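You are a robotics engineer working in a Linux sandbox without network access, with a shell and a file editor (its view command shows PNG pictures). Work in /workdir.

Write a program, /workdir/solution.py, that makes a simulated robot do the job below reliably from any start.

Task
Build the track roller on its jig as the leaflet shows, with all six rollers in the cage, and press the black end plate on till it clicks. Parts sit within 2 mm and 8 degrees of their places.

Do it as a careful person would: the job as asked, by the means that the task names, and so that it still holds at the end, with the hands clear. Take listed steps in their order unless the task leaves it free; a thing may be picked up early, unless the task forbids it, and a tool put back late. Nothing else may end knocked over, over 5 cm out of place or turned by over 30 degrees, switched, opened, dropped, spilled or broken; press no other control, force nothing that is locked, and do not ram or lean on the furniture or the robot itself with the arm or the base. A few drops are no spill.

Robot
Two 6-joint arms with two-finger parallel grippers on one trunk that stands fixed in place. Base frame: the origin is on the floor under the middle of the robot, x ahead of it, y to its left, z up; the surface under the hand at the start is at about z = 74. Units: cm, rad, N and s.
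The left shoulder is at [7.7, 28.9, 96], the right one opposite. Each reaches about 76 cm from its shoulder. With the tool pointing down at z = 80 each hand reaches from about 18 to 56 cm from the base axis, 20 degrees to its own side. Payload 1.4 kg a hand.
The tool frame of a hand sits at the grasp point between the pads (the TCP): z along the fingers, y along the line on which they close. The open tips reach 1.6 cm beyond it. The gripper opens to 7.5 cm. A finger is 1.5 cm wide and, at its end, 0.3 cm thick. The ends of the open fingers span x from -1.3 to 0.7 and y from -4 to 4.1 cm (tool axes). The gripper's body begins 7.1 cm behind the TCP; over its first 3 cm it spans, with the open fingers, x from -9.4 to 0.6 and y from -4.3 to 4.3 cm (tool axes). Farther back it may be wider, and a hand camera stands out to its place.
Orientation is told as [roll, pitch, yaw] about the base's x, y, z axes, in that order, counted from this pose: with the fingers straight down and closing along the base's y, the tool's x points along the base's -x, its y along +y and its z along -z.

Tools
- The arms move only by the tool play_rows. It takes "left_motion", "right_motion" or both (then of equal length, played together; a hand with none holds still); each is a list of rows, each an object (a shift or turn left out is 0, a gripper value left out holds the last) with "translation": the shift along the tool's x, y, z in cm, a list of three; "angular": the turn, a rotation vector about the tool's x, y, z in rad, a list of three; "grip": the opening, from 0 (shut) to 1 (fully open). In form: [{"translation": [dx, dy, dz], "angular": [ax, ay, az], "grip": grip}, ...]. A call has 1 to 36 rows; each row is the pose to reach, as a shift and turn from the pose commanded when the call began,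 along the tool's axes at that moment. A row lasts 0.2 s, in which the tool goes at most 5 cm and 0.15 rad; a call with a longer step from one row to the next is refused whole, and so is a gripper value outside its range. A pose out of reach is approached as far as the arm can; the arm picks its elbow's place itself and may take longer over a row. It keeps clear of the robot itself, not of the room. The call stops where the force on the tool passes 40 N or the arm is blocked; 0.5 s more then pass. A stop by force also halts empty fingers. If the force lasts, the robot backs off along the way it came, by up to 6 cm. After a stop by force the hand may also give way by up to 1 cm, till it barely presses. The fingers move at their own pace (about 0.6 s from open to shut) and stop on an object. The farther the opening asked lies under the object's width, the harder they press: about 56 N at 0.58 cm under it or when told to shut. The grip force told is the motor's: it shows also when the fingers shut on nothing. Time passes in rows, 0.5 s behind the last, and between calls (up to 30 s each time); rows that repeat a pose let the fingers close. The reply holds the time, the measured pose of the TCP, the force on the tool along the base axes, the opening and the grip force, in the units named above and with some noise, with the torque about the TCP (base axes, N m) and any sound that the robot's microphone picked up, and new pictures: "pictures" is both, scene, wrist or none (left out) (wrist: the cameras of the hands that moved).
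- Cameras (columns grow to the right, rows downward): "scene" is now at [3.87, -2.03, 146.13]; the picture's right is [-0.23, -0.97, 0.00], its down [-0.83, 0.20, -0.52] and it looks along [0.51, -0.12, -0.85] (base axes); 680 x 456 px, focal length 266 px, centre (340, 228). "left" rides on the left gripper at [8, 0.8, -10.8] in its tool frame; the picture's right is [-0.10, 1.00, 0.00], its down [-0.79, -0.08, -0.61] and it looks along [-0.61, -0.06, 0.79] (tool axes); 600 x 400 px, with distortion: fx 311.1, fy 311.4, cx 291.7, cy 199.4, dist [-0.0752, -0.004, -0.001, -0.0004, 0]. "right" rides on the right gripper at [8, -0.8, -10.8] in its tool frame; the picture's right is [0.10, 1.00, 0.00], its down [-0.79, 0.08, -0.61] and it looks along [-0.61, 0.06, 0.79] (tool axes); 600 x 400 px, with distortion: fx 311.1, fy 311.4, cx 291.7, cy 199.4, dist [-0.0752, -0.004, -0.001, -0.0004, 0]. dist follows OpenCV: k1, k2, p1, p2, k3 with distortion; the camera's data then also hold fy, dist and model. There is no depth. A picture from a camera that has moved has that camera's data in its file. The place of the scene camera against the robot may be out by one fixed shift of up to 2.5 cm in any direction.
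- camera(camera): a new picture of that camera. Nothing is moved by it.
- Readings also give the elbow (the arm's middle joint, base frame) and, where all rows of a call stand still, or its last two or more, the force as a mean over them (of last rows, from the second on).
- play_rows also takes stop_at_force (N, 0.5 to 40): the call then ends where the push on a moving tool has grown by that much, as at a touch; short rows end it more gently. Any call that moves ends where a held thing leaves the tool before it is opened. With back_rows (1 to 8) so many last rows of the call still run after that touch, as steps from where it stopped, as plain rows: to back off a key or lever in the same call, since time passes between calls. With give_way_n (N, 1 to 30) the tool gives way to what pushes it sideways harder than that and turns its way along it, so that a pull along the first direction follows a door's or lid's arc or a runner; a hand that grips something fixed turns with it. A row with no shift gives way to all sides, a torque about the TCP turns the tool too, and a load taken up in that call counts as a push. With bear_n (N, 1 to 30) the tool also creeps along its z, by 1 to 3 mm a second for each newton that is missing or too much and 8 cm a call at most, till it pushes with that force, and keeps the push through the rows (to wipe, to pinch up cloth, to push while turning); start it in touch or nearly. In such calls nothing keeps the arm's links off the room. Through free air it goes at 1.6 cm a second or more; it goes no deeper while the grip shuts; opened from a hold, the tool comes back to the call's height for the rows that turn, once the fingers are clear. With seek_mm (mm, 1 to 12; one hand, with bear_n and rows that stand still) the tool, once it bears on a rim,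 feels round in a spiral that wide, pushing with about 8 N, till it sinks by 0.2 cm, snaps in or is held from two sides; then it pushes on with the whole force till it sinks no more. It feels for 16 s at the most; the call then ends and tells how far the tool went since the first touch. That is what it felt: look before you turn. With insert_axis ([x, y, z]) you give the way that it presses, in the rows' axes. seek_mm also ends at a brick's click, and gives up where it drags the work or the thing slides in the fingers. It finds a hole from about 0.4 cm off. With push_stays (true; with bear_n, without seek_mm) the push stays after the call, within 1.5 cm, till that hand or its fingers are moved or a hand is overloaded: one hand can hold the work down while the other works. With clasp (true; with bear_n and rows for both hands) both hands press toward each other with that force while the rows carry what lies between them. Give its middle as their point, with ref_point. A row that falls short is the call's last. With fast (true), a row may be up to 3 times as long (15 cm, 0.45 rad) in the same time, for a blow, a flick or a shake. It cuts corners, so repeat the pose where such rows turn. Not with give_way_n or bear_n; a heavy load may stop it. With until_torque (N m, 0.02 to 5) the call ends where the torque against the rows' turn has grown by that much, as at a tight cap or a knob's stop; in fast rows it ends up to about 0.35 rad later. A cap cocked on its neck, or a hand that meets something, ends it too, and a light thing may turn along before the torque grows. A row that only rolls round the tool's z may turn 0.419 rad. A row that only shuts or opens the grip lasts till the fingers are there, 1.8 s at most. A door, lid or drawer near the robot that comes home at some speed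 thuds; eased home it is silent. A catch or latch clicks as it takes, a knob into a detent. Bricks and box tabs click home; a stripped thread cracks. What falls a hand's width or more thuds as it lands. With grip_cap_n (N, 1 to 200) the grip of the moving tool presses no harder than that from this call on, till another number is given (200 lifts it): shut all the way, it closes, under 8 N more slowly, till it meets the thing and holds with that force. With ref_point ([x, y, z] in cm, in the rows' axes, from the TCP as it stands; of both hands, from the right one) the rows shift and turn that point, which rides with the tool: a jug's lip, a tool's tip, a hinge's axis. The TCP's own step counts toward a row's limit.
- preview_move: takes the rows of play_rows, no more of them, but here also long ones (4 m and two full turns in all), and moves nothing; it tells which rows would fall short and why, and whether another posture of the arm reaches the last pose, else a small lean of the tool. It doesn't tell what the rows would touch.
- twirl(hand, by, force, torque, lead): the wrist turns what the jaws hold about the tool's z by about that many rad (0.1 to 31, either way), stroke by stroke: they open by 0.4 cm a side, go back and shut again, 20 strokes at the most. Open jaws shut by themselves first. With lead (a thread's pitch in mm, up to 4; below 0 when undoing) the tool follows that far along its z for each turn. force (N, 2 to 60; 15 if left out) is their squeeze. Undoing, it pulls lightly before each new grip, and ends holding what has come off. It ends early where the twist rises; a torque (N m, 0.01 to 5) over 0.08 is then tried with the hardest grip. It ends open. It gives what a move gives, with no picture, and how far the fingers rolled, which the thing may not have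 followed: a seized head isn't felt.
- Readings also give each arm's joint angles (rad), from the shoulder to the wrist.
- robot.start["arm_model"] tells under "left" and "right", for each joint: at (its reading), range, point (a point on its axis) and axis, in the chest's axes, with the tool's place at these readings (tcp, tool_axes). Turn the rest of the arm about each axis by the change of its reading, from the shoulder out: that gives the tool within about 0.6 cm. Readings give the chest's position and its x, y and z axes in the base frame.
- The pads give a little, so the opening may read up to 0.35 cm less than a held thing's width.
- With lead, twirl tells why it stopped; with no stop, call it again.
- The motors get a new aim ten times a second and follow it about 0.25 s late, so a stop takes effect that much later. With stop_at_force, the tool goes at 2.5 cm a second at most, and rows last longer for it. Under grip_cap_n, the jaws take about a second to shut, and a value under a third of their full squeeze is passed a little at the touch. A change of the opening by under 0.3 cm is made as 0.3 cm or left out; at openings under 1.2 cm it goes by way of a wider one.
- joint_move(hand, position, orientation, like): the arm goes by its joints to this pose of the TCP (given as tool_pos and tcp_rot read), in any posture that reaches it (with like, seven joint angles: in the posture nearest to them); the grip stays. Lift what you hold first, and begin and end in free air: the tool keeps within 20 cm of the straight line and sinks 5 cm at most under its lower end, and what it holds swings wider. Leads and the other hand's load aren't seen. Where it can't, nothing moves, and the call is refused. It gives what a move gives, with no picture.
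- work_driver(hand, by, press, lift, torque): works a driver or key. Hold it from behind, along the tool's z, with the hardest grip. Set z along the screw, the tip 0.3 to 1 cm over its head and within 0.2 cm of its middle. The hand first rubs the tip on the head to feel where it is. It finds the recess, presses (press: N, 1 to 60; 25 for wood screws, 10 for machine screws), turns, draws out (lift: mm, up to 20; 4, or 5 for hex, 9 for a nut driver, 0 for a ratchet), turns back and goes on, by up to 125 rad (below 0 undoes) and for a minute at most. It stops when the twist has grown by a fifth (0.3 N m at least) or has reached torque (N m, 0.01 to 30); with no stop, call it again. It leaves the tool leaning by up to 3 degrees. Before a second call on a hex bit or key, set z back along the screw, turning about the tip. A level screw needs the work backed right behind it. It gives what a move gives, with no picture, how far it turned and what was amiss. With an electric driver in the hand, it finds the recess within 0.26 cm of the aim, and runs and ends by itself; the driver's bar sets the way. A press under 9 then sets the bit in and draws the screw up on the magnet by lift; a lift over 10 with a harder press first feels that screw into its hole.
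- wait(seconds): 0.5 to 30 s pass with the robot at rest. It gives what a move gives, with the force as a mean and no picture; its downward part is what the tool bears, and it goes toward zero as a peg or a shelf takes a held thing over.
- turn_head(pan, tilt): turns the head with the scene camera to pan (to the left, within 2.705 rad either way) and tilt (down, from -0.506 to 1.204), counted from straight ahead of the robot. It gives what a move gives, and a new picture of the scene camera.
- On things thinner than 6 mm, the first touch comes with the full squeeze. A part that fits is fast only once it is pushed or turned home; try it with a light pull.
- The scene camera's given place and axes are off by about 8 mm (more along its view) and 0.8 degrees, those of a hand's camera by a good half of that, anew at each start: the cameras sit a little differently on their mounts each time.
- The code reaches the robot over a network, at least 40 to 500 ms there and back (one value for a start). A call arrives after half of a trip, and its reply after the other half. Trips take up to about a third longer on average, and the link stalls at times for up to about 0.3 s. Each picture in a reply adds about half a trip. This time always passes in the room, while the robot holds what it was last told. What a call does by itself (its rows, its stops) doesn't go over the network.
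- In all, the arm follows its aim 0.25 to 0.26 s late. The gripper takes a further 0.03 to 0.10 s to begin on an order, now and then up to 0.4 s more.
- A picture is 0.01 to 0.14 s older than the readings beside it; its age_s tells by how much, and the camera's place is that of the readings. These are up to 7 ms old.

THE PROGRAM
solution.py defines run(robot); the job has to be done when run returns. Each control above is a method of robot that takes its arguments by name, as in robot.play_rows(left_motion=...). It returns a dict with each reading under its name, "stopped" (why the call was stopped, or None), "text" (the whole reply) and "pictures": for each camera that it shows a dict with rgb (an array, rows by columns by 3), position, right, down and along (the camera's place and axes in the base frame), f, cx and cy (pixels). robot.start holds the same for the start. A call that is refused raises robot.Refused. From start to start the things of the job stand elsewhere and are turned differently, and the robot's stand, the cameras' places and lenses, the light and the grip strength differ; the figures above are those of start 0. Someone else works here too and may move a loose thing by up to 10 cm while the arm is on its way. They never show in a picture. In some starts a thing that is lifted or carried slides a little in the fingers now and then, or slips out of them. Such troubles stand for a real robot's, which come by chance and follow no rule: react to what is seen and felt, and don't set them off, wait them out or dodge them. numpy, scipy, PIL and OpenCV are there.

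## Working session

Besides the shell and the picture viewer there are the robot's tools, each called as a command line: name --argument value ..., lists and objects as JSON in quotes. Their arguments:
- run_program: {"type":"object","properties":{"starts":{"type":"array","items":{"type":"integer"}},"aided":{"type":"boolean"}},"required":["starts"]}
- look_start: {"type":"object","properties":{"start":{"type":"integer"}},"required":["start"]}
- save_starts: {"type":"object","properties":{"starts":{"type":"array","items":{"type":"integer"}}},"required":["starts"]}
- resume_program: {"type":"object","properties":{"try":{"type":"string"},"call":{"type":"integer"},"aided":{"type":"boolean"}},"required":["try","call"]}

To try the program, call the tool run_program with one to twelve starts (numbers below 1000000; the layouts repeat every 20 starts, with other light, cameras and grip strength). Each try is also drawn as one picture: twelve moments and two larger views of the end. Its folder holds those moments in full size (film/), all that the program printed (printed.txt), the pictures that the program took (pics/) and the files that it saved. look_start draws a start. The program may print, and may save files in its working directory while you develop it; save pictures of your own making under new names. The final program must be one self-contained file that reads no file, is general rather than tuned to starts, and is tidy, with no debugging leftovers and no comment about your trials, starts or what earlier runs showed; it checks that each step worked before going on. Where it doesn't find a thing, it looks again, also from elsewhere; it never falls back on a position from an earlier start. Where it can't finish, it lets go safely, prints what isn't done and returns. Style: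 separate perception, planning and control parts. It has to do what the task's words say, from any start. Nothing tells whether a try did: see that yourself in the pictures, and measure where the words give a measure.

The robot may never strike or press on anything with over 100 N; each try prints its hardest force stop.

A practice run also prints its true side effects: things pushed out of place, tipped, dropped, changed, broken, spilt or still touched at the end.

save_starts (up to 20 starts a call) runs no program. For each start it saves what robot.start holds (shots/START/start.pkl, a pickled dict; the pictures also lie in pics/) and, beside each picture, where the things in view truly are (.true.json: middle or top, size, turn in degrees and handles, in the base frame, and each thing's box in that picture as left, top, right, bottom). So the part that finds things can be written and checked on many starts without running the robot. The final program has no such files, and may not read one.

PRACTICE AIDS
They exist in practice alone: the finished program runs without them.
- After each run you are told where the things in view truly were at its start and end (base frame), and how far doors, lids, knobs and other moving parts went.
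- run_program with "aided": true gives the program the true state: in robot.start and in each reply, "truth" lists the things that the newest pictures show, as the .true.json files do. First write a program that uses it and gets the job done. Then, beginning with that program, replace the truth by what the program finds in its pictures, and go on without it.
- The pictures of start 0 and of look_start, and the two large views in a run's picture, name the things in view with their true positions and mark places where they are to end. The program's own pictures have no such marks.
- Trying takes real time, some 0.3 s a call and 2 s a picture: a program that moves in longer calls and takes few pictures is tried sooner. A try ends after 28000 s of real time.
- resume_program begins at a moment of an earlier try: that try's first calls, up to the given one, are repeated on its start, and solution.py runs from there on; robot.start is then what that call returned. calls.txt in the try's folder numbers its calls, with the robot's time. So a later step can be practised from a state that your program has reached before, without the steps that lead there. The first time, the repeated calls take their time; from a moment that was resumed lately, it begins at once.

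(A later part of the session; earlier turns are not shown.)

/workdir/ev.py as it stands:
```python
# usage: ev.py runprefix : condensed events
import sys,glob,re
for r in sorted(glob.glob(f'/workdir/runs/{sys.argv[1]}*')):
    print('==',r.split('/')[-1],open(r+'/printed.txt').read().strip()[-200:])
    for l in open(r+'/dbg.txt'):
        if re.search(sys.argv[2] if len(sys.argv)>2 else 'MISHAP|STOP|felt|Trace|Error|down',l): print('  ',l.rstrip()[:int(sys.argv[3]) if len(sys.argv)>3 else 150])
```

```bash
cd /workdir; cat src/g_arm.py src/e1_survey.py
```

```text
# ======================================================================================
# Control: one arm
# ======================================================================================


class Mishap(Exception):
    """A step went wrong in a way that another attempt may mend."""


class Arm:
    """Moves one arm along joint paths and makes up for the friction in its joints.

    Each joint is commanded ahead by what it trails, and exact poses are always entered
    from the same side. What is left of the error goes into the believed command.
    """

    TRAIL = np.array([0.004, 0.020, 0.010, 0.008, 0.010, 0.014])
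    SIDEWAYS = np.array([1.0, 0, 0, 0, 1.0, 1.0])
    WIND_UP = 0.018
    ROWS_A_CALL = 36

    def __init__(self, robot, side):
        self.robot, self.side = robot, side
        self.kin = Kinematics(robot.start, side)
        self.grip, self.clicks = 1.0, 0
        self.read(robot.start)
        self.forget_command()

    def read(self, reply):
        tool = shift(reply[self.side + "_tool_pos"])
        tool[:3, :3] = Rotation.from_euler("xyz", reply[self.side + "_tcp_rot"]).as_matrix()
        self.angles = self.kin.angles(tool @ FINGERS_DOWN)
        self.width = float(reply[self.side + "_width"])
        self.clicks += any(sound in str(reply.get("heard")) for sound in ("snap", "click"))
        self.reply = reply

    def forget_command(self):
        """After a stop the command is unknown: take it to be where the arm is."""
        self.command, self.goal = self.angles.copy(), self.angles.copy()
        self.course = np.zeros(6)

    def send(self, steps, **options):
        rows = [{"translation": step[:3].tolist(), "angular": step[3:].tolist(), "grip": self.grip}
                for step in steps]
        try:
            self.read(self.robot.play_rows(**{self.side + "_motion": rows}, **options))
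        except self.robot.Refused as refusal:
            self.forget_command()
            raise Mishap(f"a move was refused: {refusal}") from refusal

    def press(self, force, back):
        """Bears along the fingers till something clicks, then eases the command back till
        the tool has come away by back."""
        clicks = self.clicks
        for _ in range(2):
            self.send(np.zeros((25, 6)), bear_n=force)
            dbg('  bear', self.reply[self.side + '_contact_force'], self.reply[self.side + '_tool_pos'], self.reply.get('heard')) #dbg
            if self.clicks > clicks or self.reply["stopped"]:
                break
        pressed = self.kin.tool(self.angles)
        for _ in range(24):
            self.send(np.outer([0.4, 0.8, 1.2], np.r_[-Z, 0, 0, 0]))
            if step_between(pressed, self.kin.tool(self.angles))[2] < -back:
                break
        dbg('  back', self.reply[self.side + '_contact_force'], self.reply[self.side + '_tool_pos']) #dbg
        self.forget_command()

    def play(self, commands, **options):
        """Plays rows of joint commands. Tells whether they ran to their end."""
        commands = [row for start, end in zip([self.command] + commands, commands)
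                    for row in self.rows_between(start, end, 4.4, 0.135)]
        for first in range(0, len(commands), self.ROWS_A_CALL):
            part = commands[first:first + self.ROWS_A_CALL]
            start = self.kin.tool(self.command)
            self.send([step_between(start, pose) for pose in self.kin.tool(np.array(part))], **options)
            self.command = np.array(part[-1])
            short = "out of reach" in self.reply["text"] and np.abs(self.angles - self.command).max() > 0.06
            if self.reply["stopped"] or short:
                self.forget_command()
                return False
        return True

    def rows_between(self, start, end, pace, swing=0.075):
        """Joint rows from start to end, with at most pace cm and swing rad in each."""
        step = step_between(self.kin.tool(start), self.kin.tool(end))
        count = max(np.linalg.norm(step[:3]) / pace, np.linalg.norm(step[3:]) / swing,
                    np.abs(end - start).max() / swing)
        return list(np.linspace(start, end, int(count) + 2)[1:])

    def follow(self, rows, learn=0.0, **options):
        """Goes through joint rows, and makes up for that share of the error at the end."""
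        commands, run = [], np.zeros(6)
        for row in rows:
            move = row - self.goal
            course = np.where(np.abs(move) > 4e-4, np.sign(move), self.course)
            run = np.where(course == self.course, run, 0) + np.abs(move)
            self.goal, self.course = row, course
            commands.append(row + course * self.TRAIL)
        if not self.play(commands + commands[-1:], **options):
            return False
        self.command = self.command + np.where(run > 0.012, self.angles - self.goal, 0) * learn
        return True


class Hand:
    """An arm together with its model: it goes to true poses, grips and looks."""

    def __init__(self, robot, side):
        self.robot, self.side, self.arm = robot, side, Arm(robot, side)
        stated = stated_pose(robot.start["pictures"][side])
        self.model = ArmModel(self.arm.kin, invert(self.arm.kin.tool(self.arm.angles)) @ stated)
        self.rest = np.array([0.95 if side == "left" else -0.95, -0.15, 1.55, 1.6, 0, 0])
        self.load, self.errand = None, self.tool

    @property
    def tool(self):
        return self.model.tool(self.arm.angles)

    @property
    def aim(self):
        return self.model.tool(self.arm.goal)

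    def angles(self, tools):
        return np.clip(self.model.angles(tools), *(self.arm.kin.limits + [0.005, -0.005]).T)

    def picture(self):
        self.arm.play([self.arm.command], pictures="wrist")
        return self.arm.reply["pictures"][self.side], self.arm.angles, self.arm.width

    def view(self, picture=None):
        picture, angles, width = picture or self.picture()
        dbg(pose=self.model.camera(angles), tool=self.model.tool(angles), width=width, load=self.load and (self.load.kind.name, self.load.pose)) #dbg
        return View(picture, self.model.camera(angles),
                    [hand_blocker(self.model.tool(angles), width + 0.1), self.model.in_platform])

    @property
    def holds(self):
        return self.load is not None and self.arm.width > self.load.kind.grip_width - 0.6

    @property
    def carried(self):
        """The held part, where it now is in the room."""
        return Thing(self.load.kind, self.tool @ self.load.pose)

    def follow(self, rows, learn=1.0, **options):
        self.errand = self.model.tool(rows[-1])
        ran = self.arm.follow(rows, learn, **options)
        if self.load and not self.holds:
            raise Mishap(f"the {self.load.kind.name} left the fingers")
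        if not ran:
            raise Mishap(f"the {self.side} arm was stopped: {self.arm.reply['stopped'] or 'out of reach'}")

    def line(self, start, end, pace):
        """Joint rows along the straight line between two sets of angles."""
        first = self.model.tool(start)
        step = step_between(first, self.model.tool(end))
        shares = np.linspace(0, 1, int(np.linalg.norm(step[:3]) / pace) + 2)[1:]
        rows = self.angles(np.array([first @ nudge(share * step) for share in shares]))
        rows += np.outer(shares, end - rows[-1]) + np.outer(1 - shares, start - self.angles(first))
        return list(np.where(Arm.SIDEWAYS, start + np.outer(shares, end - start), rows))

    def above(self, angles, height=RISE):
        """The angles that lift the tool by height, slanting away from the platform if that
        is close. But for this, the joints that move the tool sideways stay as they are."""
        lifted = shift(height * Z) @ self.model.tool(angles)
        out = min(stand_off(self.model, lifted, skin(self.arm.width, self.load)), height)
        return self.angles(shift(out * X) @ lifted) + Arm.SIDEWAYS * (angles - self.angles(lifted))

    def rise(self, height):
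        self.follow(self.line(self.arm.goal, self.above(self.arm.goal, max(height, 0)), 0.6), 0.0)

    def stroke(self, tool, pace=0.35, slant=0 * Z):
        """Goes down to a pose. The joints that move the tool sideways are left alone, but for
        making up the level offset slant."""
        end = self.angles(tool)
        end = np.where(Arm.SIDEWAYS, self.arm.goal + end - self.angles(shift(slant) @ tool), end)
        self.follow(self.line(self.arm.goal, end, pace), 0.0)

    def enter(self, tool, learn=1.0):
        """Comes down to a nearby pose, with each joint arriving from its usual side."""
        end = self.angles(tool)
        top, wind_up = self.above(end), Arm.SIDEWAYS * Arm.WIND_UP
        below = place_of(tool)[2] + RISE - place_of(self.aim)[2]
        start = self.above(self.arm.goal, max(below - 1, 0))
        self.follow(self.line(self.arm.goal, start, 0.8) + self.arm.rows_between(start, top - wind_up, 1.0)
                    + [top - share * wind_up for share in (1, 0.6, 0.25, 0)] + self.line(top, end, 0.4), learn)

    def settle(self, tool, tolerance=0.05):
        """Enters a pose over again until the motors read that the fingertips are there."""
        for attempt in range(5):
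            self.enter(tool, 0.5 if attempt else 1.0)
            if apart(carry(self.tool, TIP * Z), carry(tool, TIP * Z)) < tolerance * (1 + attempt / 3):
                return

    def open(self, opening):
        self.load = None
        self.move_fingers(opening)

    def move_fingers(self, opening):
        self.arm.grip = opening / FULL_OPENING
        self.arm.play([self.arm.command] * 3)

# ======================================================================================
# Perception: the bench
# ======================================================================================


class TopView:
    """Views of the bench, laid onto a grid at any height and blended."""

    def __init__(self, views, middle, reach, cell=0.2):
        self.views, self.grid, self.layers = views, Grid(middle, reach, cell), {}

    def layer(self, feature, height):
        if (feature, height) not in self.layers:
            total = count = 0
            for view in self.views:
                pixels = view.pixels(self.grid.points(TABLE + height))
                shown = view.shows(pixels) * view.sample(view.unblocked, pixels)
                total, count = total + shown * view.sample(getattr(view, feature), pixels), count + shown
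            self.layers[feature, height] = total / np.maximum(count, 1)
        return self.layers[feature, height]

    def in_plain_view(self, margin):
        """The cells that, with a margin round them, show in one of the views."""
        shown = np.zeros(self.grid.xy.shape[:2], bool)
        for view in self.views:
            pixels = view.pixels(self.grid.points(TABLE + 1))
            shown |= view.shows(pixels) & (view.sample(view.unblocked, pixels) > 0.5)
        return ndimage.distance_transform_edt(shown) * self.grid.cell > margin

    def ring(self, feature, height, inner, outer, arc=(-np.pi, np.pi)):
        """For each cell, the feature's mean over a ring round it, or over an arc of that."""
        def shape(x, y):
            radius, angle = np.hypot(x, y), np.arctan2(y, x)
            return (radius >= inner) & (radius <= outer) & (angle >= arc[0]) & (angle <= arc[1])
        return self.grid.mean_over(self.layer(feature, height), shape, outer)

    def all_round(self, *ring):
        """Like ring, but of its faintest sixth."""
        return np.min([self.ring(*ring, (start, start + np.pi / 3))
                       for start in np.arange(-3, 3) * np.pi / 3], axis=0)

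    def lone_disc(self, height):
        """For each cell, how much it looks like a roller's top with no more steel round it."""
        return self.ring("mirror", height, 0, 0.45) - 2 * self.ring("mirror", height, 0.85, 1.25)

    def likeness(self, kind):
        """For each cell, how much it looks as if such a part stood on the table there."""
        ring, all_round = self.ring, self.all_round
        if kind is ROLLER:
            return ring("steel", 2.0, 0, 0.45) * ramp(-ring("foreign", 2.0, 1.1, 1.7), -0.5, -0.1)
        alone = ramp(-ring("foreign", 0.7, 3.5, 4.3), -0.75, -0.35)
        if kind is CAGE:
            return alone * ramp(all_round("brass", 0.8, 1.2, 2.2) - ring("brass", 0.8, 3, 4) / 2, 0, 0.35)
        if kind is TYRE:
            return alone * all_round("steel", 2.35, 2.45, 2.85) * ramp(-ring("steel", 2.35, 0, 2), -0.8, -0.3)
        white_ring = ramp(ring("shade", 0.8, 2.0, 2.4) - ring("shade", 0.8, 1.45, 1.75), 0.15, 0.45)
        if kind is RACE:
            return alone * all_round("steel", 0.5, 1.8, 2.4) * (1 - ndimage.maximum_filter(white_ring, 5))
        return (alone * white_ring * ramp(all_round("shade", 0.8, 2.0, 2.4), 0.1, 0.45)
                * ramp(ring("steel", 0.8, 1.2, 2.3), 0.25, 0.55))

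    def peaks(self, kind, scores, least, height=0.0):
        """The things that the scores point at, the best first."""
        tops = (scores >= ndimage.maximum_filter(scores, 7)) & (scores > least)
        things = []
        for score, xy in sorted(zip(scores[tops], self.grid.xy[tops]), key=lambda top: -top[0]):
            if all(apart(xy, thing.foot) > 2 * kind.radius for thing in things):
                things.append(Thing(kind, upright(np.r_[xy, TABLE + height]), float(score)))
        return things


BLOCK_HALF, BLOCK_HEIGHT = (4.0, 5.8), 1.2
BLOCK_HOLES = np.array([(x, y, 0) for x in (-2.1, 2.1) for y in (-4.0, 0, 4.0)])


def spot_block(above):
    """The pose of the wooden block, known by its six holes, or None."""
    darker = above.ring("shade", BLOCK_HEIGHT, 0, 0.5) - above.ring("shade", BLOCK_HEIGHT, 0.9, 1.4)
    filled = above.ring("steel", BLOCK_HEIGHT + 1, 0, 0.5)
    holes = np.maximum(ramp(darker, 0, 0.4), filled) * (1 - above.ring("foreign", BLOCK_HEIGHT, 0.9, 2.5)) ** 3
    best = (0.2, None)
    for yaw in np.radians(np.arange(-90, 90, 3)):
        marks = np.sort([np.roll(holes, -np.rint(hole[:2] / above.grid.cell).astype(int), (0, 1))
                         for hole in carry(turn(2, yaw), BLOCK_HOLES)], axis=0)[:4].mean(0)
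        cell = np.unravel_index(np.argmax(marks), marks.shape)
        if marks[cell] > best[0]:
            best = (marks[cell], upright(np.r_[above.grid.xy[cell], TABLE], yaw))
    return best[1]


def spot_fallen_roller(view, point):
    """The pose of a roller that lies on its side near point, or None: a steel oblong."""
    above = TopView([view], point, 3.0, 0.05)
    steel = ndimage.binary_opening(above.layer("steel", point[2] - TABLE + 1.05) > 0.5, iterations=3)
    patches, count = ndimage.label(steel)
    for cells in sorted((above.grid.xy[patches == index + 1] for index in range(count)),
                        key=lambda cells: apart(cells.mean(0), point))[:1]:
        spreads, ways = np.linalg.eigh(np.cov(cells.T))
        breadth, length = np.sqrt(12 * spreads)
        if 1.5 < length < 2.6 and 0.45 < breadth < min(1.25, length / 1.55):
            across = ways[:, 0]
            to_eye = unit(view.eye - point)[:2] @ across
            middle = cells.mean(0) - 0.2 * to_eye * across
            return upright(np.r_[middle, point[2]], np.arctan2(ways[1, 1], ways[0, 1]))
    return None


@dataclass
class Solid:
    """An upright prism that stands on a rectangle widened by radius. Where a touch from
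    above does no harm, the room over it counts several times."""

    pose: np.ndarray
    half: tuple
    radius: float
    top: float
    over: float = 1.0

    def beyond(self, points):
        return beyond_box(carry(invert(self.pose), points), self.half) - self.radius

    def distance(self, points):
        return np.maximum(self.beyond(points), self.over * (points[..., 2] - self.top))


def overlap(one, other):
    return apart(one.foot, other.foot) < one.kind.radius + other.kind.radius - 0.3


class Bench:
    """What is known of the bench: the jig, the block, the parts, and what else is there.

    refuted: suspects that a close look didn't bear out, each with the camera's place.
    failures: the spots of parts that couldn't be taken, once for each attempt.
    lost: a part that left the fingers and hasn't been seen since, as it was last held.
    """

    def __init__(self, view, jig):
        self.jig, self.lost = jig, None
        self.loose, self.built, self.refuted, self.failures = [], [], [], []
        above = TopView([view], (44, 0), 48)
        self.grid = above.grid
        cells = self.grid.points(TABLE)
        hidden = cells[..., 0] < PLATFORM + 6
        foreign = above.layer("foreign", 0) * (apart(cells, self.axis) > 9)
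        bulk = self.grid.mean_over(foreign, lambda x, y: np.hypot(x, y) < 4.5, 4.5) > 0.72
        self.scenery = (self.distance_to(bulk) < 2.8) & ~hidden
        self.block = spot_block(TopView([view], self.axis, 26))
        self.survey(above)
        self.heights = self.other_heights(above, (foreign > 0.5) & ~hidden)

    @property
    def axis(self):
        return place_of(self.jig)

    @property
    def cage(self):
        return next(thing for thing in self.built if thing.kind is CAGE)

    def beyond_bay(self, points):
        """How far points lie beyond the tape lines that mark off this job's part of the bench."""
        return np.abs(carry(invert(self.jig), points)[..., 1]) - 25

    def beyond_block(self, points):
        if self.block is None:
            return np.full(np.shape(points)[:-1], np.inf)
        return beyond_box(carry(invert(self.block), points), BLOCK_HALF)

    def ground(self, point):
        """The point dropped onto what carries a part there: jig plate, block or table."""
        on_plate = beyond_box(carry(invert(self.jig), point), PLATE_HALF) < 0.2
        height = PLATE_TOP if on_plate else TABLE + BLOCK_HEIGHT * (self.beyond_block(point) < 0)
        return np.r_[point[:2], height]

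    def depths(self, points):
        """How deep points lie in the table, the block, the jig or the work; below zero outside."""
        heights = points[..., 2]
        on_plate = -beyond_box(carry(invert(self.jig), points), PLATE_HALF)
        depths = [TABLE - heights, np.minimum(on_plate, PLATE_TOP - heights),
                  np.minimum(-self.beyond_block(points), TABLE + BLOCK_HEIGHT - heights)]
        for pose, body in ([(self.jig, JIG_BODY)] + [(pose, BOLT_BODY) for pose in self.jig @ shift(WASHERS)]
                           + [(thing.pose, thing.kind.body) for thing in self.built]):
            radius, z = apart(points, place_of(pose)), heights - pose[2, 3]
            depths += [np.min([outer - radius, radius - (inner or -outer), z - foot, top - z], axis=0)
                       for inner, outer, foot, top in body]
        return np.max(depths, axis=0)

    def distance_to(self, cells):
        return ndimage.distance_transform_edt(~cells) * self.grid.cell

    def other_heights(self, above, foreign):
        """How high things may stand that are no part of the job. Leaflets lean back."""
        cells = self.grid.points(TABLE)
        for thing in (thing for kind in PARTS for thing in self.likeliest(kind)):
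            foreign &= apart(cells, thing.foot) > thing.kind.radius + 0.5 + 0.9 * thing.kind.height
        foreign = ndimage.binary_opening(foreign, iterations=2)
        pale = above.layer("steel", 0) * (above.layer("shade", 0) < -0.1)
        paper = self.scenery & (self.grid.mean_over(pale, lambda x, y: np.hypot(x, y) < 4, 4) > 0.2)
        slope = 2.2 * self.distance_to(~(self.scenery | foreign))
        leaflets = self.distance_to(paper) <= 2
        others = (self.distance_to(foreign & ~leaflets) < 0.8) | (self.beyond_bay(cells) > 3)
        return np.maximum(6.5 * others, np.minimum(slope, 27) * (leaflets & (foreign | self.scenery)))

    def survey(self, above):
        """Notes what looks like a part on the table."""
        cells = above.grid.points(TABLE)
        plausible = (~self.grid.lookup(self.scenery, cells) & (cells[..., 0] > PLATFORM)
                     & (beyond_box(carry(invert(self.jig), cells), PLATE_HALF) > 0.5) & above.in_plain_view(1.2))
        for kind in filter(self.missing, PARTS):
            for thing in above.peaks(kind, above.likeness(kind) * plausible, 0.3):
                self.suspect(thing)

    def review(self, view, point):
        """Takes in a close view of a point's surroundings. Rollers suspected on bare wood go."""
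        above = TopView([view], point, 16)
        bare = above.in_plain_view(1.2) & (ndimage.maximum_filter(above.ring("mirror", 2.0, 0, 0.45), 9) < 0.2)
        self.loose = [thing for thing in self.loose if thing.sure or thing.kind is not ROLLER
                      or apart(thing.foot, point) > 9 or not above.grid.lookup(bare, thing.foot)]
        self.survey(above)

    def survey_jig(self, views):
        """Notes the rollers on and close to the jig, whose tops agree in many views."""
        above = TopView(views, self.axis, 10.0, 0.1)
        local = carry(invert(self.jig), above.grid.points(TABLE))
        beyond = beyond_box(local, PLATE_HALF)
        on_plate = ((beyond < 0.2) & (apart(local, 0 * Z) > (3.4 if self.built else 2.6))
                    & (off_bolts(np.eye(4), local) > 1.0))
        beside = (beyond > 0.4) & (beyond < 3.0)
        for kind, height, top, plausible in ((ROLLER, PLATE_TOP - TABLE, 2.8, on_plate),
                                             (ROLLER, 0, 2.0, beside), (FALLEN_ROLLER, 0, 1.0, beside)):
            scores = above.ring("steel", top, 0, 0.4) - above.ring("steel", top, 0.9, 1.3)
            for thing in above.peaks(kind, scores * plausible, 0.45, height):
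                if kind is ROLLER:
                    thing.score, thing.sure = 1.0, True
                    self.loose = [other for other in self.loose
                                  if other.part is not ROLLER or apart(other.foot, thing.foot) > 1.1]
                if not any(overlap(thing, other) and self.credit(other) > 0.5 for other in self.loose):
                    self.loose.append(thing)

    def suspect(self, thing):
        """Notes a thing, unless its spot is known to be taken or it has been noted before."""
        rivals = [other for other in self.loose
                  if overlap(thing, other) and (other.sure or other.part is thing.part)]
        if not any(other.sure or other.score > thing.score for other in rivals):
            self.loose = [other for other in self.loose if other not in rivals] + [thing]

    def credit(self, thing):
        """How likely a noted thing is to be the part that it looks like."""
        credit = 0.8 ** self.failures_at(thing.foot)
        if thing.sure:
            return credit
        outdone = any(other.claim > thing.claim and overlap(thing, other) for other in self.loose)
        astray = ramp(self.beyond_bay(thing.foot), 0, 3)
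        return (credit * thing.score * 0.6 ** len(self.vain_looks(thing)) * (1 - 0.5 * astray)
                * (0.3 if outdone else 1) * (0.45 if self.beyond_block(thing.foot) < 1.0 else 1))

    def failures_at(self, point):
        return sum(apart(foot, point) < 1.5 for foot in self.failures)

    def vain_looks(self, thing):
        """From where such a thing has been looked for at its spot, in vain."""
        return [eye for other, eye in self.refuted
                if other.part is thing.part and apart(other.foot, thing.foot) < 1.5]

    def missing(self, kind):
        """How many parts of the kind the work on the jig still lacks."""
        return (6 if kind is ROLLER else 1) - sum(thing.kind is kind for thing in self.built)

    def likeliest(self, kind):
        """The loose things most likely to be the missing parts of the kind."""
        things = [thing for thing in self.loose if thing.part is kind]
        return sorted(things, key=self.credit, reverse=True)[:self.missing(kind)]

    def seats(self, kind):
        """The poses on the jig that wait for a part of the kind."""
        if kind is not ROLLER:
            return [self.jig @ upright(kind.seat * Z, np.pi / 6)]
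        pockets = [upright(self.axis + ROLLER.seat * Z, heading_of(self.cage.pose) + k * np.pi / 3)
                   @ shift(PITCH_RADIUS * X) for k in range(6)]
        return [pocket for pocket in pockets if all(
            thing.kind is not ROLLER or apart(thing.foot, place_of(pocket)) > 0.8 for thing in self.built)]

    def confirm(self, thing):
        """Takes a part as found by a close look, in place of whatever was suspected there."""
        self.loose = [other for other in self.loose if not overlap(thing, other)] + [thing]
        shadow = thing.kind.radius + 1.5 + 0.9 * thing.kind.height
        self.heights[(apart(self.grid.xy, thing.foot) < shadow) & ~self.scenery] = 0

    def forget(self, thing):
        self.loose = [other for other in self.loose if other is not thing]

    def lose(self, thing, offset=0 * Z):
        """Takes a thing as no longer where it was: it is to be looked for about offset away."""
        self.forget(thing)
        self.lost = Thing(thing.kind, shift(offset) @ thing.pose)

    def build_in(self, thing):
        """Takes a part as seated on the jig."""
        foot = np.r_[(thing.foot if thing.kind is ROLLER else self.axis)[:2], TABLE + thing.kind.seat]
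        self.built.append(Thing(thing.kind, upright(foot, heading_of(thing.pose)), sure=True))
        self.lost = None
        self.loose = [other for other in self.loose
                      if self.missing(other.part) and apart(other.foot, self.axis) > 3]

    def turn_cage(self, angle):
        """Takes in that the cage has turned, and its rollers with it."""
        for thing in self.built:
            if thing.kind in (CAGE, ROLLER):
                thing.pose = swivel(self.axis, turn(2, angle)) @ thing.pose

    def obstacles(self):
        """The loose things that are likely to be real."""
        likely = [thing for kind in PARTS for thing in self.likeliest(kind)]
        return [thing for thing in self.loose if thing.sure or thing in likely or self.credit(thing) > 0.7]

    def solids(self, without=None):
        """What stands in a hand's way, other than the heights and the thing left out."""
        solids = [Solid(self.jig, PLATE_HALF, 0.15, PLATE_TOP),
                  Solid(self.jig, (0, 0), 2.2, TABLE + 2.0), Solid(self.jig, (0, 0), 0.5, TABLE + 3.9)]
        solids += [Solid(bolt, (0, 0), 0.8, TABLE + 1.5) for bolt in self.jig @ shift(WASHERS)]
        if self.block is not None:
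            solids.append(Solid(self.block, BLOCK_HALF, 0.3, TABLE + BLOCK_HEIGHT))
        for thing in self.built + self.obstacles():
            if thing is not without:
                margin, over = (0, 4) if thing in self.built else (0.25, 1)
                solids += [Solid(thing.pose, (0, 0), outer + margin, thing.foot[2] + top, over)
                           for _, outer, _, top in thing.kind.body]
        return solids
```

run_program --starts '[305,321]' --aided true

```text
start 305: the program ran to its end; ended at 3137 s after 1079 calls; force stops 0; side effects: none; picture: runs/031_start305/film.png
truly, at the start (base frame, cm): flanged inner race middle [29.8, 15.5, 75.8], turned 60.0 degrees; brass cage middle [51.2, 12.9, 74.9], turned 57.0 degrees; steel tyre middle [39.9, 27.2, 75.2], turned -58.0 degrees; bearing roller middle [26.6, -2.7, 75.0], turned 120.0 degrees; bearing roller middle [26.1, 7.1, 75.0], turned -175.0 degrees; bearing roller middle [59.1, -4.8, 75.0], turned 134.0 degrees; bearing roller middle [57.8, -10.6, 75.0], turned -77.0 degrees; bearing roller middle [50.5, -4.7, 75.0], turned -139.0 degrees; bearing roller middle [41.1, 17.6, 75.0], turned 157.0 degrees; black end plate middle [51.0, 2.3, 74.4], turned 7.0 degrees; green hose plug middle [33.9, 38.9, 74.7], turned -180.0 degrees; blue hose plug middle [42.9, 36.4, 74.7], turned -180.0 degrees; roller block middle [42.3, -10.0, 74.6], turned -90.0 degrees; red hose plug middle [38.4, 51.9, 74.7], turned -180.0 degrees; yellow hose plug middle [47.4, 49.9, 74.7], turned -180.0 degrees; green steel type middle [44.9, -25.3, 77.0], turned -90.0 degrees
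truly, at the end (base frame, cm): flanged inner race middle [43.8, 3.5, 77.8], turned 119.0 degrees; steel tyre middle [43.8, 3.5, 77.7], turned -7.0 degrees; black end plate middle [43.8, 3.5, 79.3], turned -42.0 degrees; green hose plug middle [33.9, 38.9, 74.7], turned -180.0 degrees; red hose plug middle [38.4, 51.9, 74.7], turned -180.0 degrees; blue steel type middle [44.9, -56.3, 77.0], turned 0.0 degrees; orange steel type middle [44.9, -60.7, 77.0], turned -90.0 degrees; blue hose plug middle [42.9, 36.4, 74.7], turned -180.0 degrees; yellow hose plug middle [47.4, 49.9, 74.7], turned -180.0 degrees; red steel type middle [44.9, -29.7, 77.0], turned 0.0 degrees; type block middle [47.3, -58.5, 75.1], turned -90.0 degrees; yellow steel type middle [49.7, -56.3, 77.0], turned -90.0 degrees; green steel type middle [44.9, -25.3, 77.0], turned -90.0 degrees; white steel type middle [49.7, -29.7, 77.0], turned -180.0 degrees; type block middle [47.3, -27.5, 75.1], turned -90.0 degrees; brass wedge middle [55.8, -48.0, 77.2], turned -90.0 degrees
The track roller is built.

start 321: the program ran to its end; ended at 3301 s after 1160 calls; force stops 0; side effects: none; picture: runs/031_start321/film.png
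truly, at the start (base frame, cm): flanged inner race middle [32.2, 5.3, 75.8], turned -36.0 degrees; brass cage middle [52.5, -10.9, 74.9], turned 32.0 degrees; steel tyre middle [47.7, 15.3, 75.2], turned -150.0 degrees; bearing roller middle [51.0, -3.3, 75.0], turned 135.0 degrees; bearing roller middle [33.4, -10.2, 75.0], turned -81.0 degrees; bearing roller middle [41.1, 7.7, 75.0], turned -9.0 degrees; bearing roller middle [54.6, -2.1, 75.0], turned 38.0 degrees; bearing roller middle [28.4, 15.5, 75.0], turned -64.0 degrees; bearing roller middle [50.3, -22.8, 75.0], turned -50.0 degrees; black end plate middle [29.9, -19.7, 74.4], turned -41.0 degrees; roller block middle [42.3, -15.0, 74.6], turned -90.0 degrees; green steel type middle [44.9, -30.3, 77.0], turned -90.0 degrees; red steel type middle [44.9, -34.7, 77.0], turned 0.0 degrees; purple steel type middle [49.7, -30.3, 77.0], turned -90.0 degrees; green hose plug middle [33.9, 33.9, 74.7], turned -180.0 degrees; type block middle [47.3, -32.5, 75.1], turned -90.0 degrees
truly, at the end (base frame, cm): flanged inner race middle [43.8, -1.5, 77.8], turned -137.0 degrees; brass cage middle [43.8, -1.4, 77.4], turned 31.0 degrees; steel tyre middle [43.8, -1.4, 77.7], turned -161.0 degrees; bearing roller middle [42.3, -0.6, 77.8], turned -3.0 degrees; bearing roller middle [43.8, 0.2, 77.8], turned -17.0 degrees; bearing roller middle [42.4, -2.3, 77.8], turned 155.0 degrees; bearing roller middle [45.3, -0.6, 77.8], turned 98.0 degrees; bearing roller middle [45.3, -2.2, 77.8], turned -56.0 degrees; bearing roller middle [43.8, -3.1, 77.8], turned 119.0 degrees; black end plate middle [43.8, -1.5, 79.3], turned 179.0 degrees; red hose plug middle [38.4, 46.9, 74.7], turned -180.0 degrees; green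 hose plug middle [33.9, 33.9, 74.7], turned -180.0 degrees; red steel type middle [44.9, -34.7, 77.0], turned 0.0 degrees; blue steel type middle [44.9, -61.3, 77.0], turned 0.0 degrees; green steel type middle [44.9, -30.3, 77.0], turned -90.0 degrees; yellow hose plug middle [47.4, 44.9, 74.7], turned -180.0 degrees
The track roller is built.
```

```bash
cd /workdir; python ev.py 031 'MISHAP|RESCUE|SHOVE|DROPPED|Trace|Error|TAKE|unload' 150
```

```text
== 031_start305 The track roller is built.
   70 TAKE inner race [30.6 16.7 74.0] left 1.10 [330.0 8.0] [30.0 8.0]
   101 TAKE cage [52.1 14.0 74.0] left 1.30 [-1.8 15.0] [329.9 15.0]
   141 TAKE tyre [40.9 28.5 74.0] left 1.00 [340.0 8.0] [30.0 8.0]
   171 TAKE roller [42.0 18.6 74.0] left 2.50 [70.0 0.0] [220.0 0.0]
   183 DROPPED roller [-6.1 2.5 4.9]
   186 MISHAP test drop
   291 TAKE roller [26.7 8.3 74.0] left 2.60 [260.0 0.0] [220.0 0.0]
   327 TAKE roller [51.4 -3.7 74.0] right 5.00 [280.0 -12.0] [150.0 -12.0]
   342 DROPPED roller [-5.4 -1.1 5.1]
   345 MISHAP test drop
   451 TAKE roller [58.4 -9.6 74.0] right 4.10 [260.0 -24.0] [150.0 -24.0]
   491 TAKE roller [27.4 -1.4 74.0] left 3.10 [0.0 0.0] [80.0 0.0]
   505 DROPPED roller [-5.3 6.2 4.3]
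   508 MISHAP test drop
   534 TAKE fallen roller [45.9 12.5 74.0] left 1.20 [63.7 -25.0] [345.0 50.0]
   558 TAKE roller [50.3 17.7 74.0] left 2.60 [80.0 0.0] [80.0 0.0]
   597 TAKE roller [59.0 5.4 74.0] left 9.10 [330.0 29.0] [330.0 29.0]
   612 DROPPED roller [-6.9 0.2 3.0]
   615 MISHAP test drop
   620 TAKE roller [36.0 5.9 74.0] left 4.20 [350.0 0.0] [40.0 0.0]
   657 TAKE fallen roller [34.2 7.1 74.0] right 1.10 [145.9 -25.0] [60.0 50.0]
   676 TAKE roller [32.8 11.3 74.0] right 3.50 [320.0 0.0] [280.0 0.0]
   688 DROPPED roller [3.8 -10.1 5.2]
   691 MISHAP test drop
   718 TAKE fallen roller [52.4 -9.1 74.0] right 1.40 [336.3 15.0] [131.4 15.0]
   742 TAKE fallen roller [29.5 3.1 74.0] right 1.60 [312.0 -21.0] [60.0 53.0]
   762 TAKE roller [31.1 7.8 74.0] right 3.40 [320.0 0.0] [280.0 0.0]
   811 RESCUE fallen roller left shut 1.87 [1.5 -1.7 4.6]
   816   unload 89.64 [49.0 18.5 74.5]
   823 TAKE fallen roller [48.9 18.4 74.0] left 1.20 [70.6 -25.0] [345.0 50.0]
   845 TAKE roller [45.7 16.0 74.0] left 3.60 [350.0 8.0] [330.0 8.0]
   858 DROPPED roller [-1.8 5.3 4.4]
   861 MISHAP test drop
   920 SHOVE roller left [1.4 4.6 1.4] [-2.5 2.7 0.0]
   950 TAKE fallen roller [46.4 16.8 74.0] left 0.80 [351.0 8.0] [-48.4 8.0]
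   970 TAKE fallen roller [31.2 1.7 74.0] right 1.30 [311.1 -21.0] [60.0 53.0]
   990 TAKE roller [31.0 6.2 74.0] left 4.10 [330.0 8.0] [330.0 8.0]
   1031 TAKE end plate [51.9 3.4 74.0] left 3.70 [20.0 22.0] [330.0 22.0]
== 031_start321 The track roller is built.
   73 TAKE roller [49.7 -1.8 74.0] right 1.80 [10.0 22.0] [50.0 22.0]
   94 TAKE inner race [31.0 7.1 74.0] right 1.10 [50.0 8.0] [310.0 8.0]
   127 TAKE cage [51.2 -9.6 74.0] right 1.40 [31.5 22.0] [29.4 22.0]
   158 TAKE tyre [46.8 16.9 74.0] left 1.10 [330.0 15.0] [320.0 15.0]
   193 TAKE roller [53.4 -0.8 74.0] right 3.80 [270.0 -12.0] [150.0 -12.0]
   210 DROPPED roller [4.8 3.9 2.9]
   213 MISHAP test drop
   318 TAKE roller [31.2 -1.5 74.0] right 2.20 [330.0 0.0] [150.0 0.0]
   351 TAKE roller [40.1 9.3 74.0] left 2.80 [60.0 0.0] [210.0 0.0]
   364 DROPPED roller [-6.1 4.7 5.0]
   367 MISHAP test drop
   394 TAKE fallen roller [43.1 8.0 74.0] left 1.10 [68.6 -25.0] [315.0 50.0]
   414 TAKE roller [45.4 11.6 74.0] left 2.30 [70.0 0.0] [210.0 0.0]
   451 TAKE roller [32.0 -8.6 74.0] right 3.20 [140.0 0.0] [320.0 0.0]
   467 DROPPED roller [-3.5 6.7 2.6]
   470 MISHAP test drop
   477 TAKE fallen roller [37.5 7.9 74.0] left 1.50 [87.5 -25.0] [315.0 50.0]
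   496 TAKE roller [34.2 11.4 74.0] left 2.90 [50.0 0.0] [80.0 0.0]
   534 MISHAP the roller sits awry in the fingers
   539   unload 0.87 [36.0 19.2 75.4]
   546 TAKE roller [35.6 19.2 74.0] left 4.30 [250.0 -24.0] [80.0 -24.0]
   578 TAKE roller [27.3 17.2 74.0] right 3.50 [320.0 0.0] [330.0 0.0]
   591 DROPPED roller [6.3 -13.1 2.9]
   594 MISHAP test drop
   608 SHOVE fallen roller right [3.5 -11.7 0.6] [1.8 0.8 0.0]
   617 TAKE roller [47.9 -12.0 74.0] right 4.60 [0.0 8.0] [330.0 8.0]
   651 TAKE fallen roller [49.1 4.4 74.0] right 3.00 [29.1 22.0] [132.9 22.0]
   655 MISHAP the fallen roller is no longer there
   664 TAKE roller [48.9 -21.5 74.0] right 3.10 [100.0 0.0] [280.0 0.0]
   678 DROPPED roller [1.4 -7.0 3.6]
   681 MISHAP test drop
   686 TAKE fallen roller [44.1 -6.7 74.0] right 2.00 [96.5 22.0] [129.7 22.0]
   691 MISHAP the fallen roller is no longer there
   701 TAKE fallen roller [49.2 4.4 74.0] left 3.90 [30.1 22.0] [-51.8 22.0]
   708 MISHAP the fallen roller is no longer there
   715 TAKE fallen roller [44.1 -6.7 74.0] right 3.90 [274.7 -12.0] [49.2 -12.0]
   735 TAKE fallen roller [26.5 -6.3 74.0] left 1.10 [50.9 -25.0] [300.0 50.0]
   759 TAKE roller [29.7 -9.5 74.0] right 3.60 [110.0 0.0] [280.0 0.0]
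   804 TAKE fallen roller [49.2 4.4 74.0] right 5.00 [30.4 22.0] [132.9 22.0]
   808 MISHAP the fallen roller is no longer there
   831 TAKE fallen roller [49.1 4.4 74.0] left 5.40 [30.6 22.0] [-51.8 22.0]
   835 MISHAP the fallen roller is no longer there
   939 RESCUE fallen roller right shut 1.05 [0.7 1.5 1.3]
   944   unload 14.12 [31.3 -0.2 75.4]
   951 TAKE roller [31.3 -0.0 74.0] right 3.50 [50.0 8.0] [30.0 8.0]
   965 DROPPED roller [-9.3 -10.3 2.5]
   968 MISHAP test drop
   1010 TAKE roller [36.8 -15.5 75.2] right 3.70 [20.0 8.0] [30.0 8.0]
   1019 MISHAP the roller is no longer there
   1032 RESCUE fallen roller right shut 1.91 [-1.4 0.9 2.9]
   1037   unload 89.87 [26.9 -5.1 74.7]
   1044 TAKE fallen roller [26.7 -5.4 74.0] right 1.70 [9.3 -21.0] [60.0 53.0]
   1064 TAKE roller [29.3 1.2 74.0] right 3.40 [50.0 8.0] [30.0 8.0]
   1100 TAKE end plate [28.4 -18.0 74.0] right 1.80 [90.0 8.0] [310.0 8.0]
```

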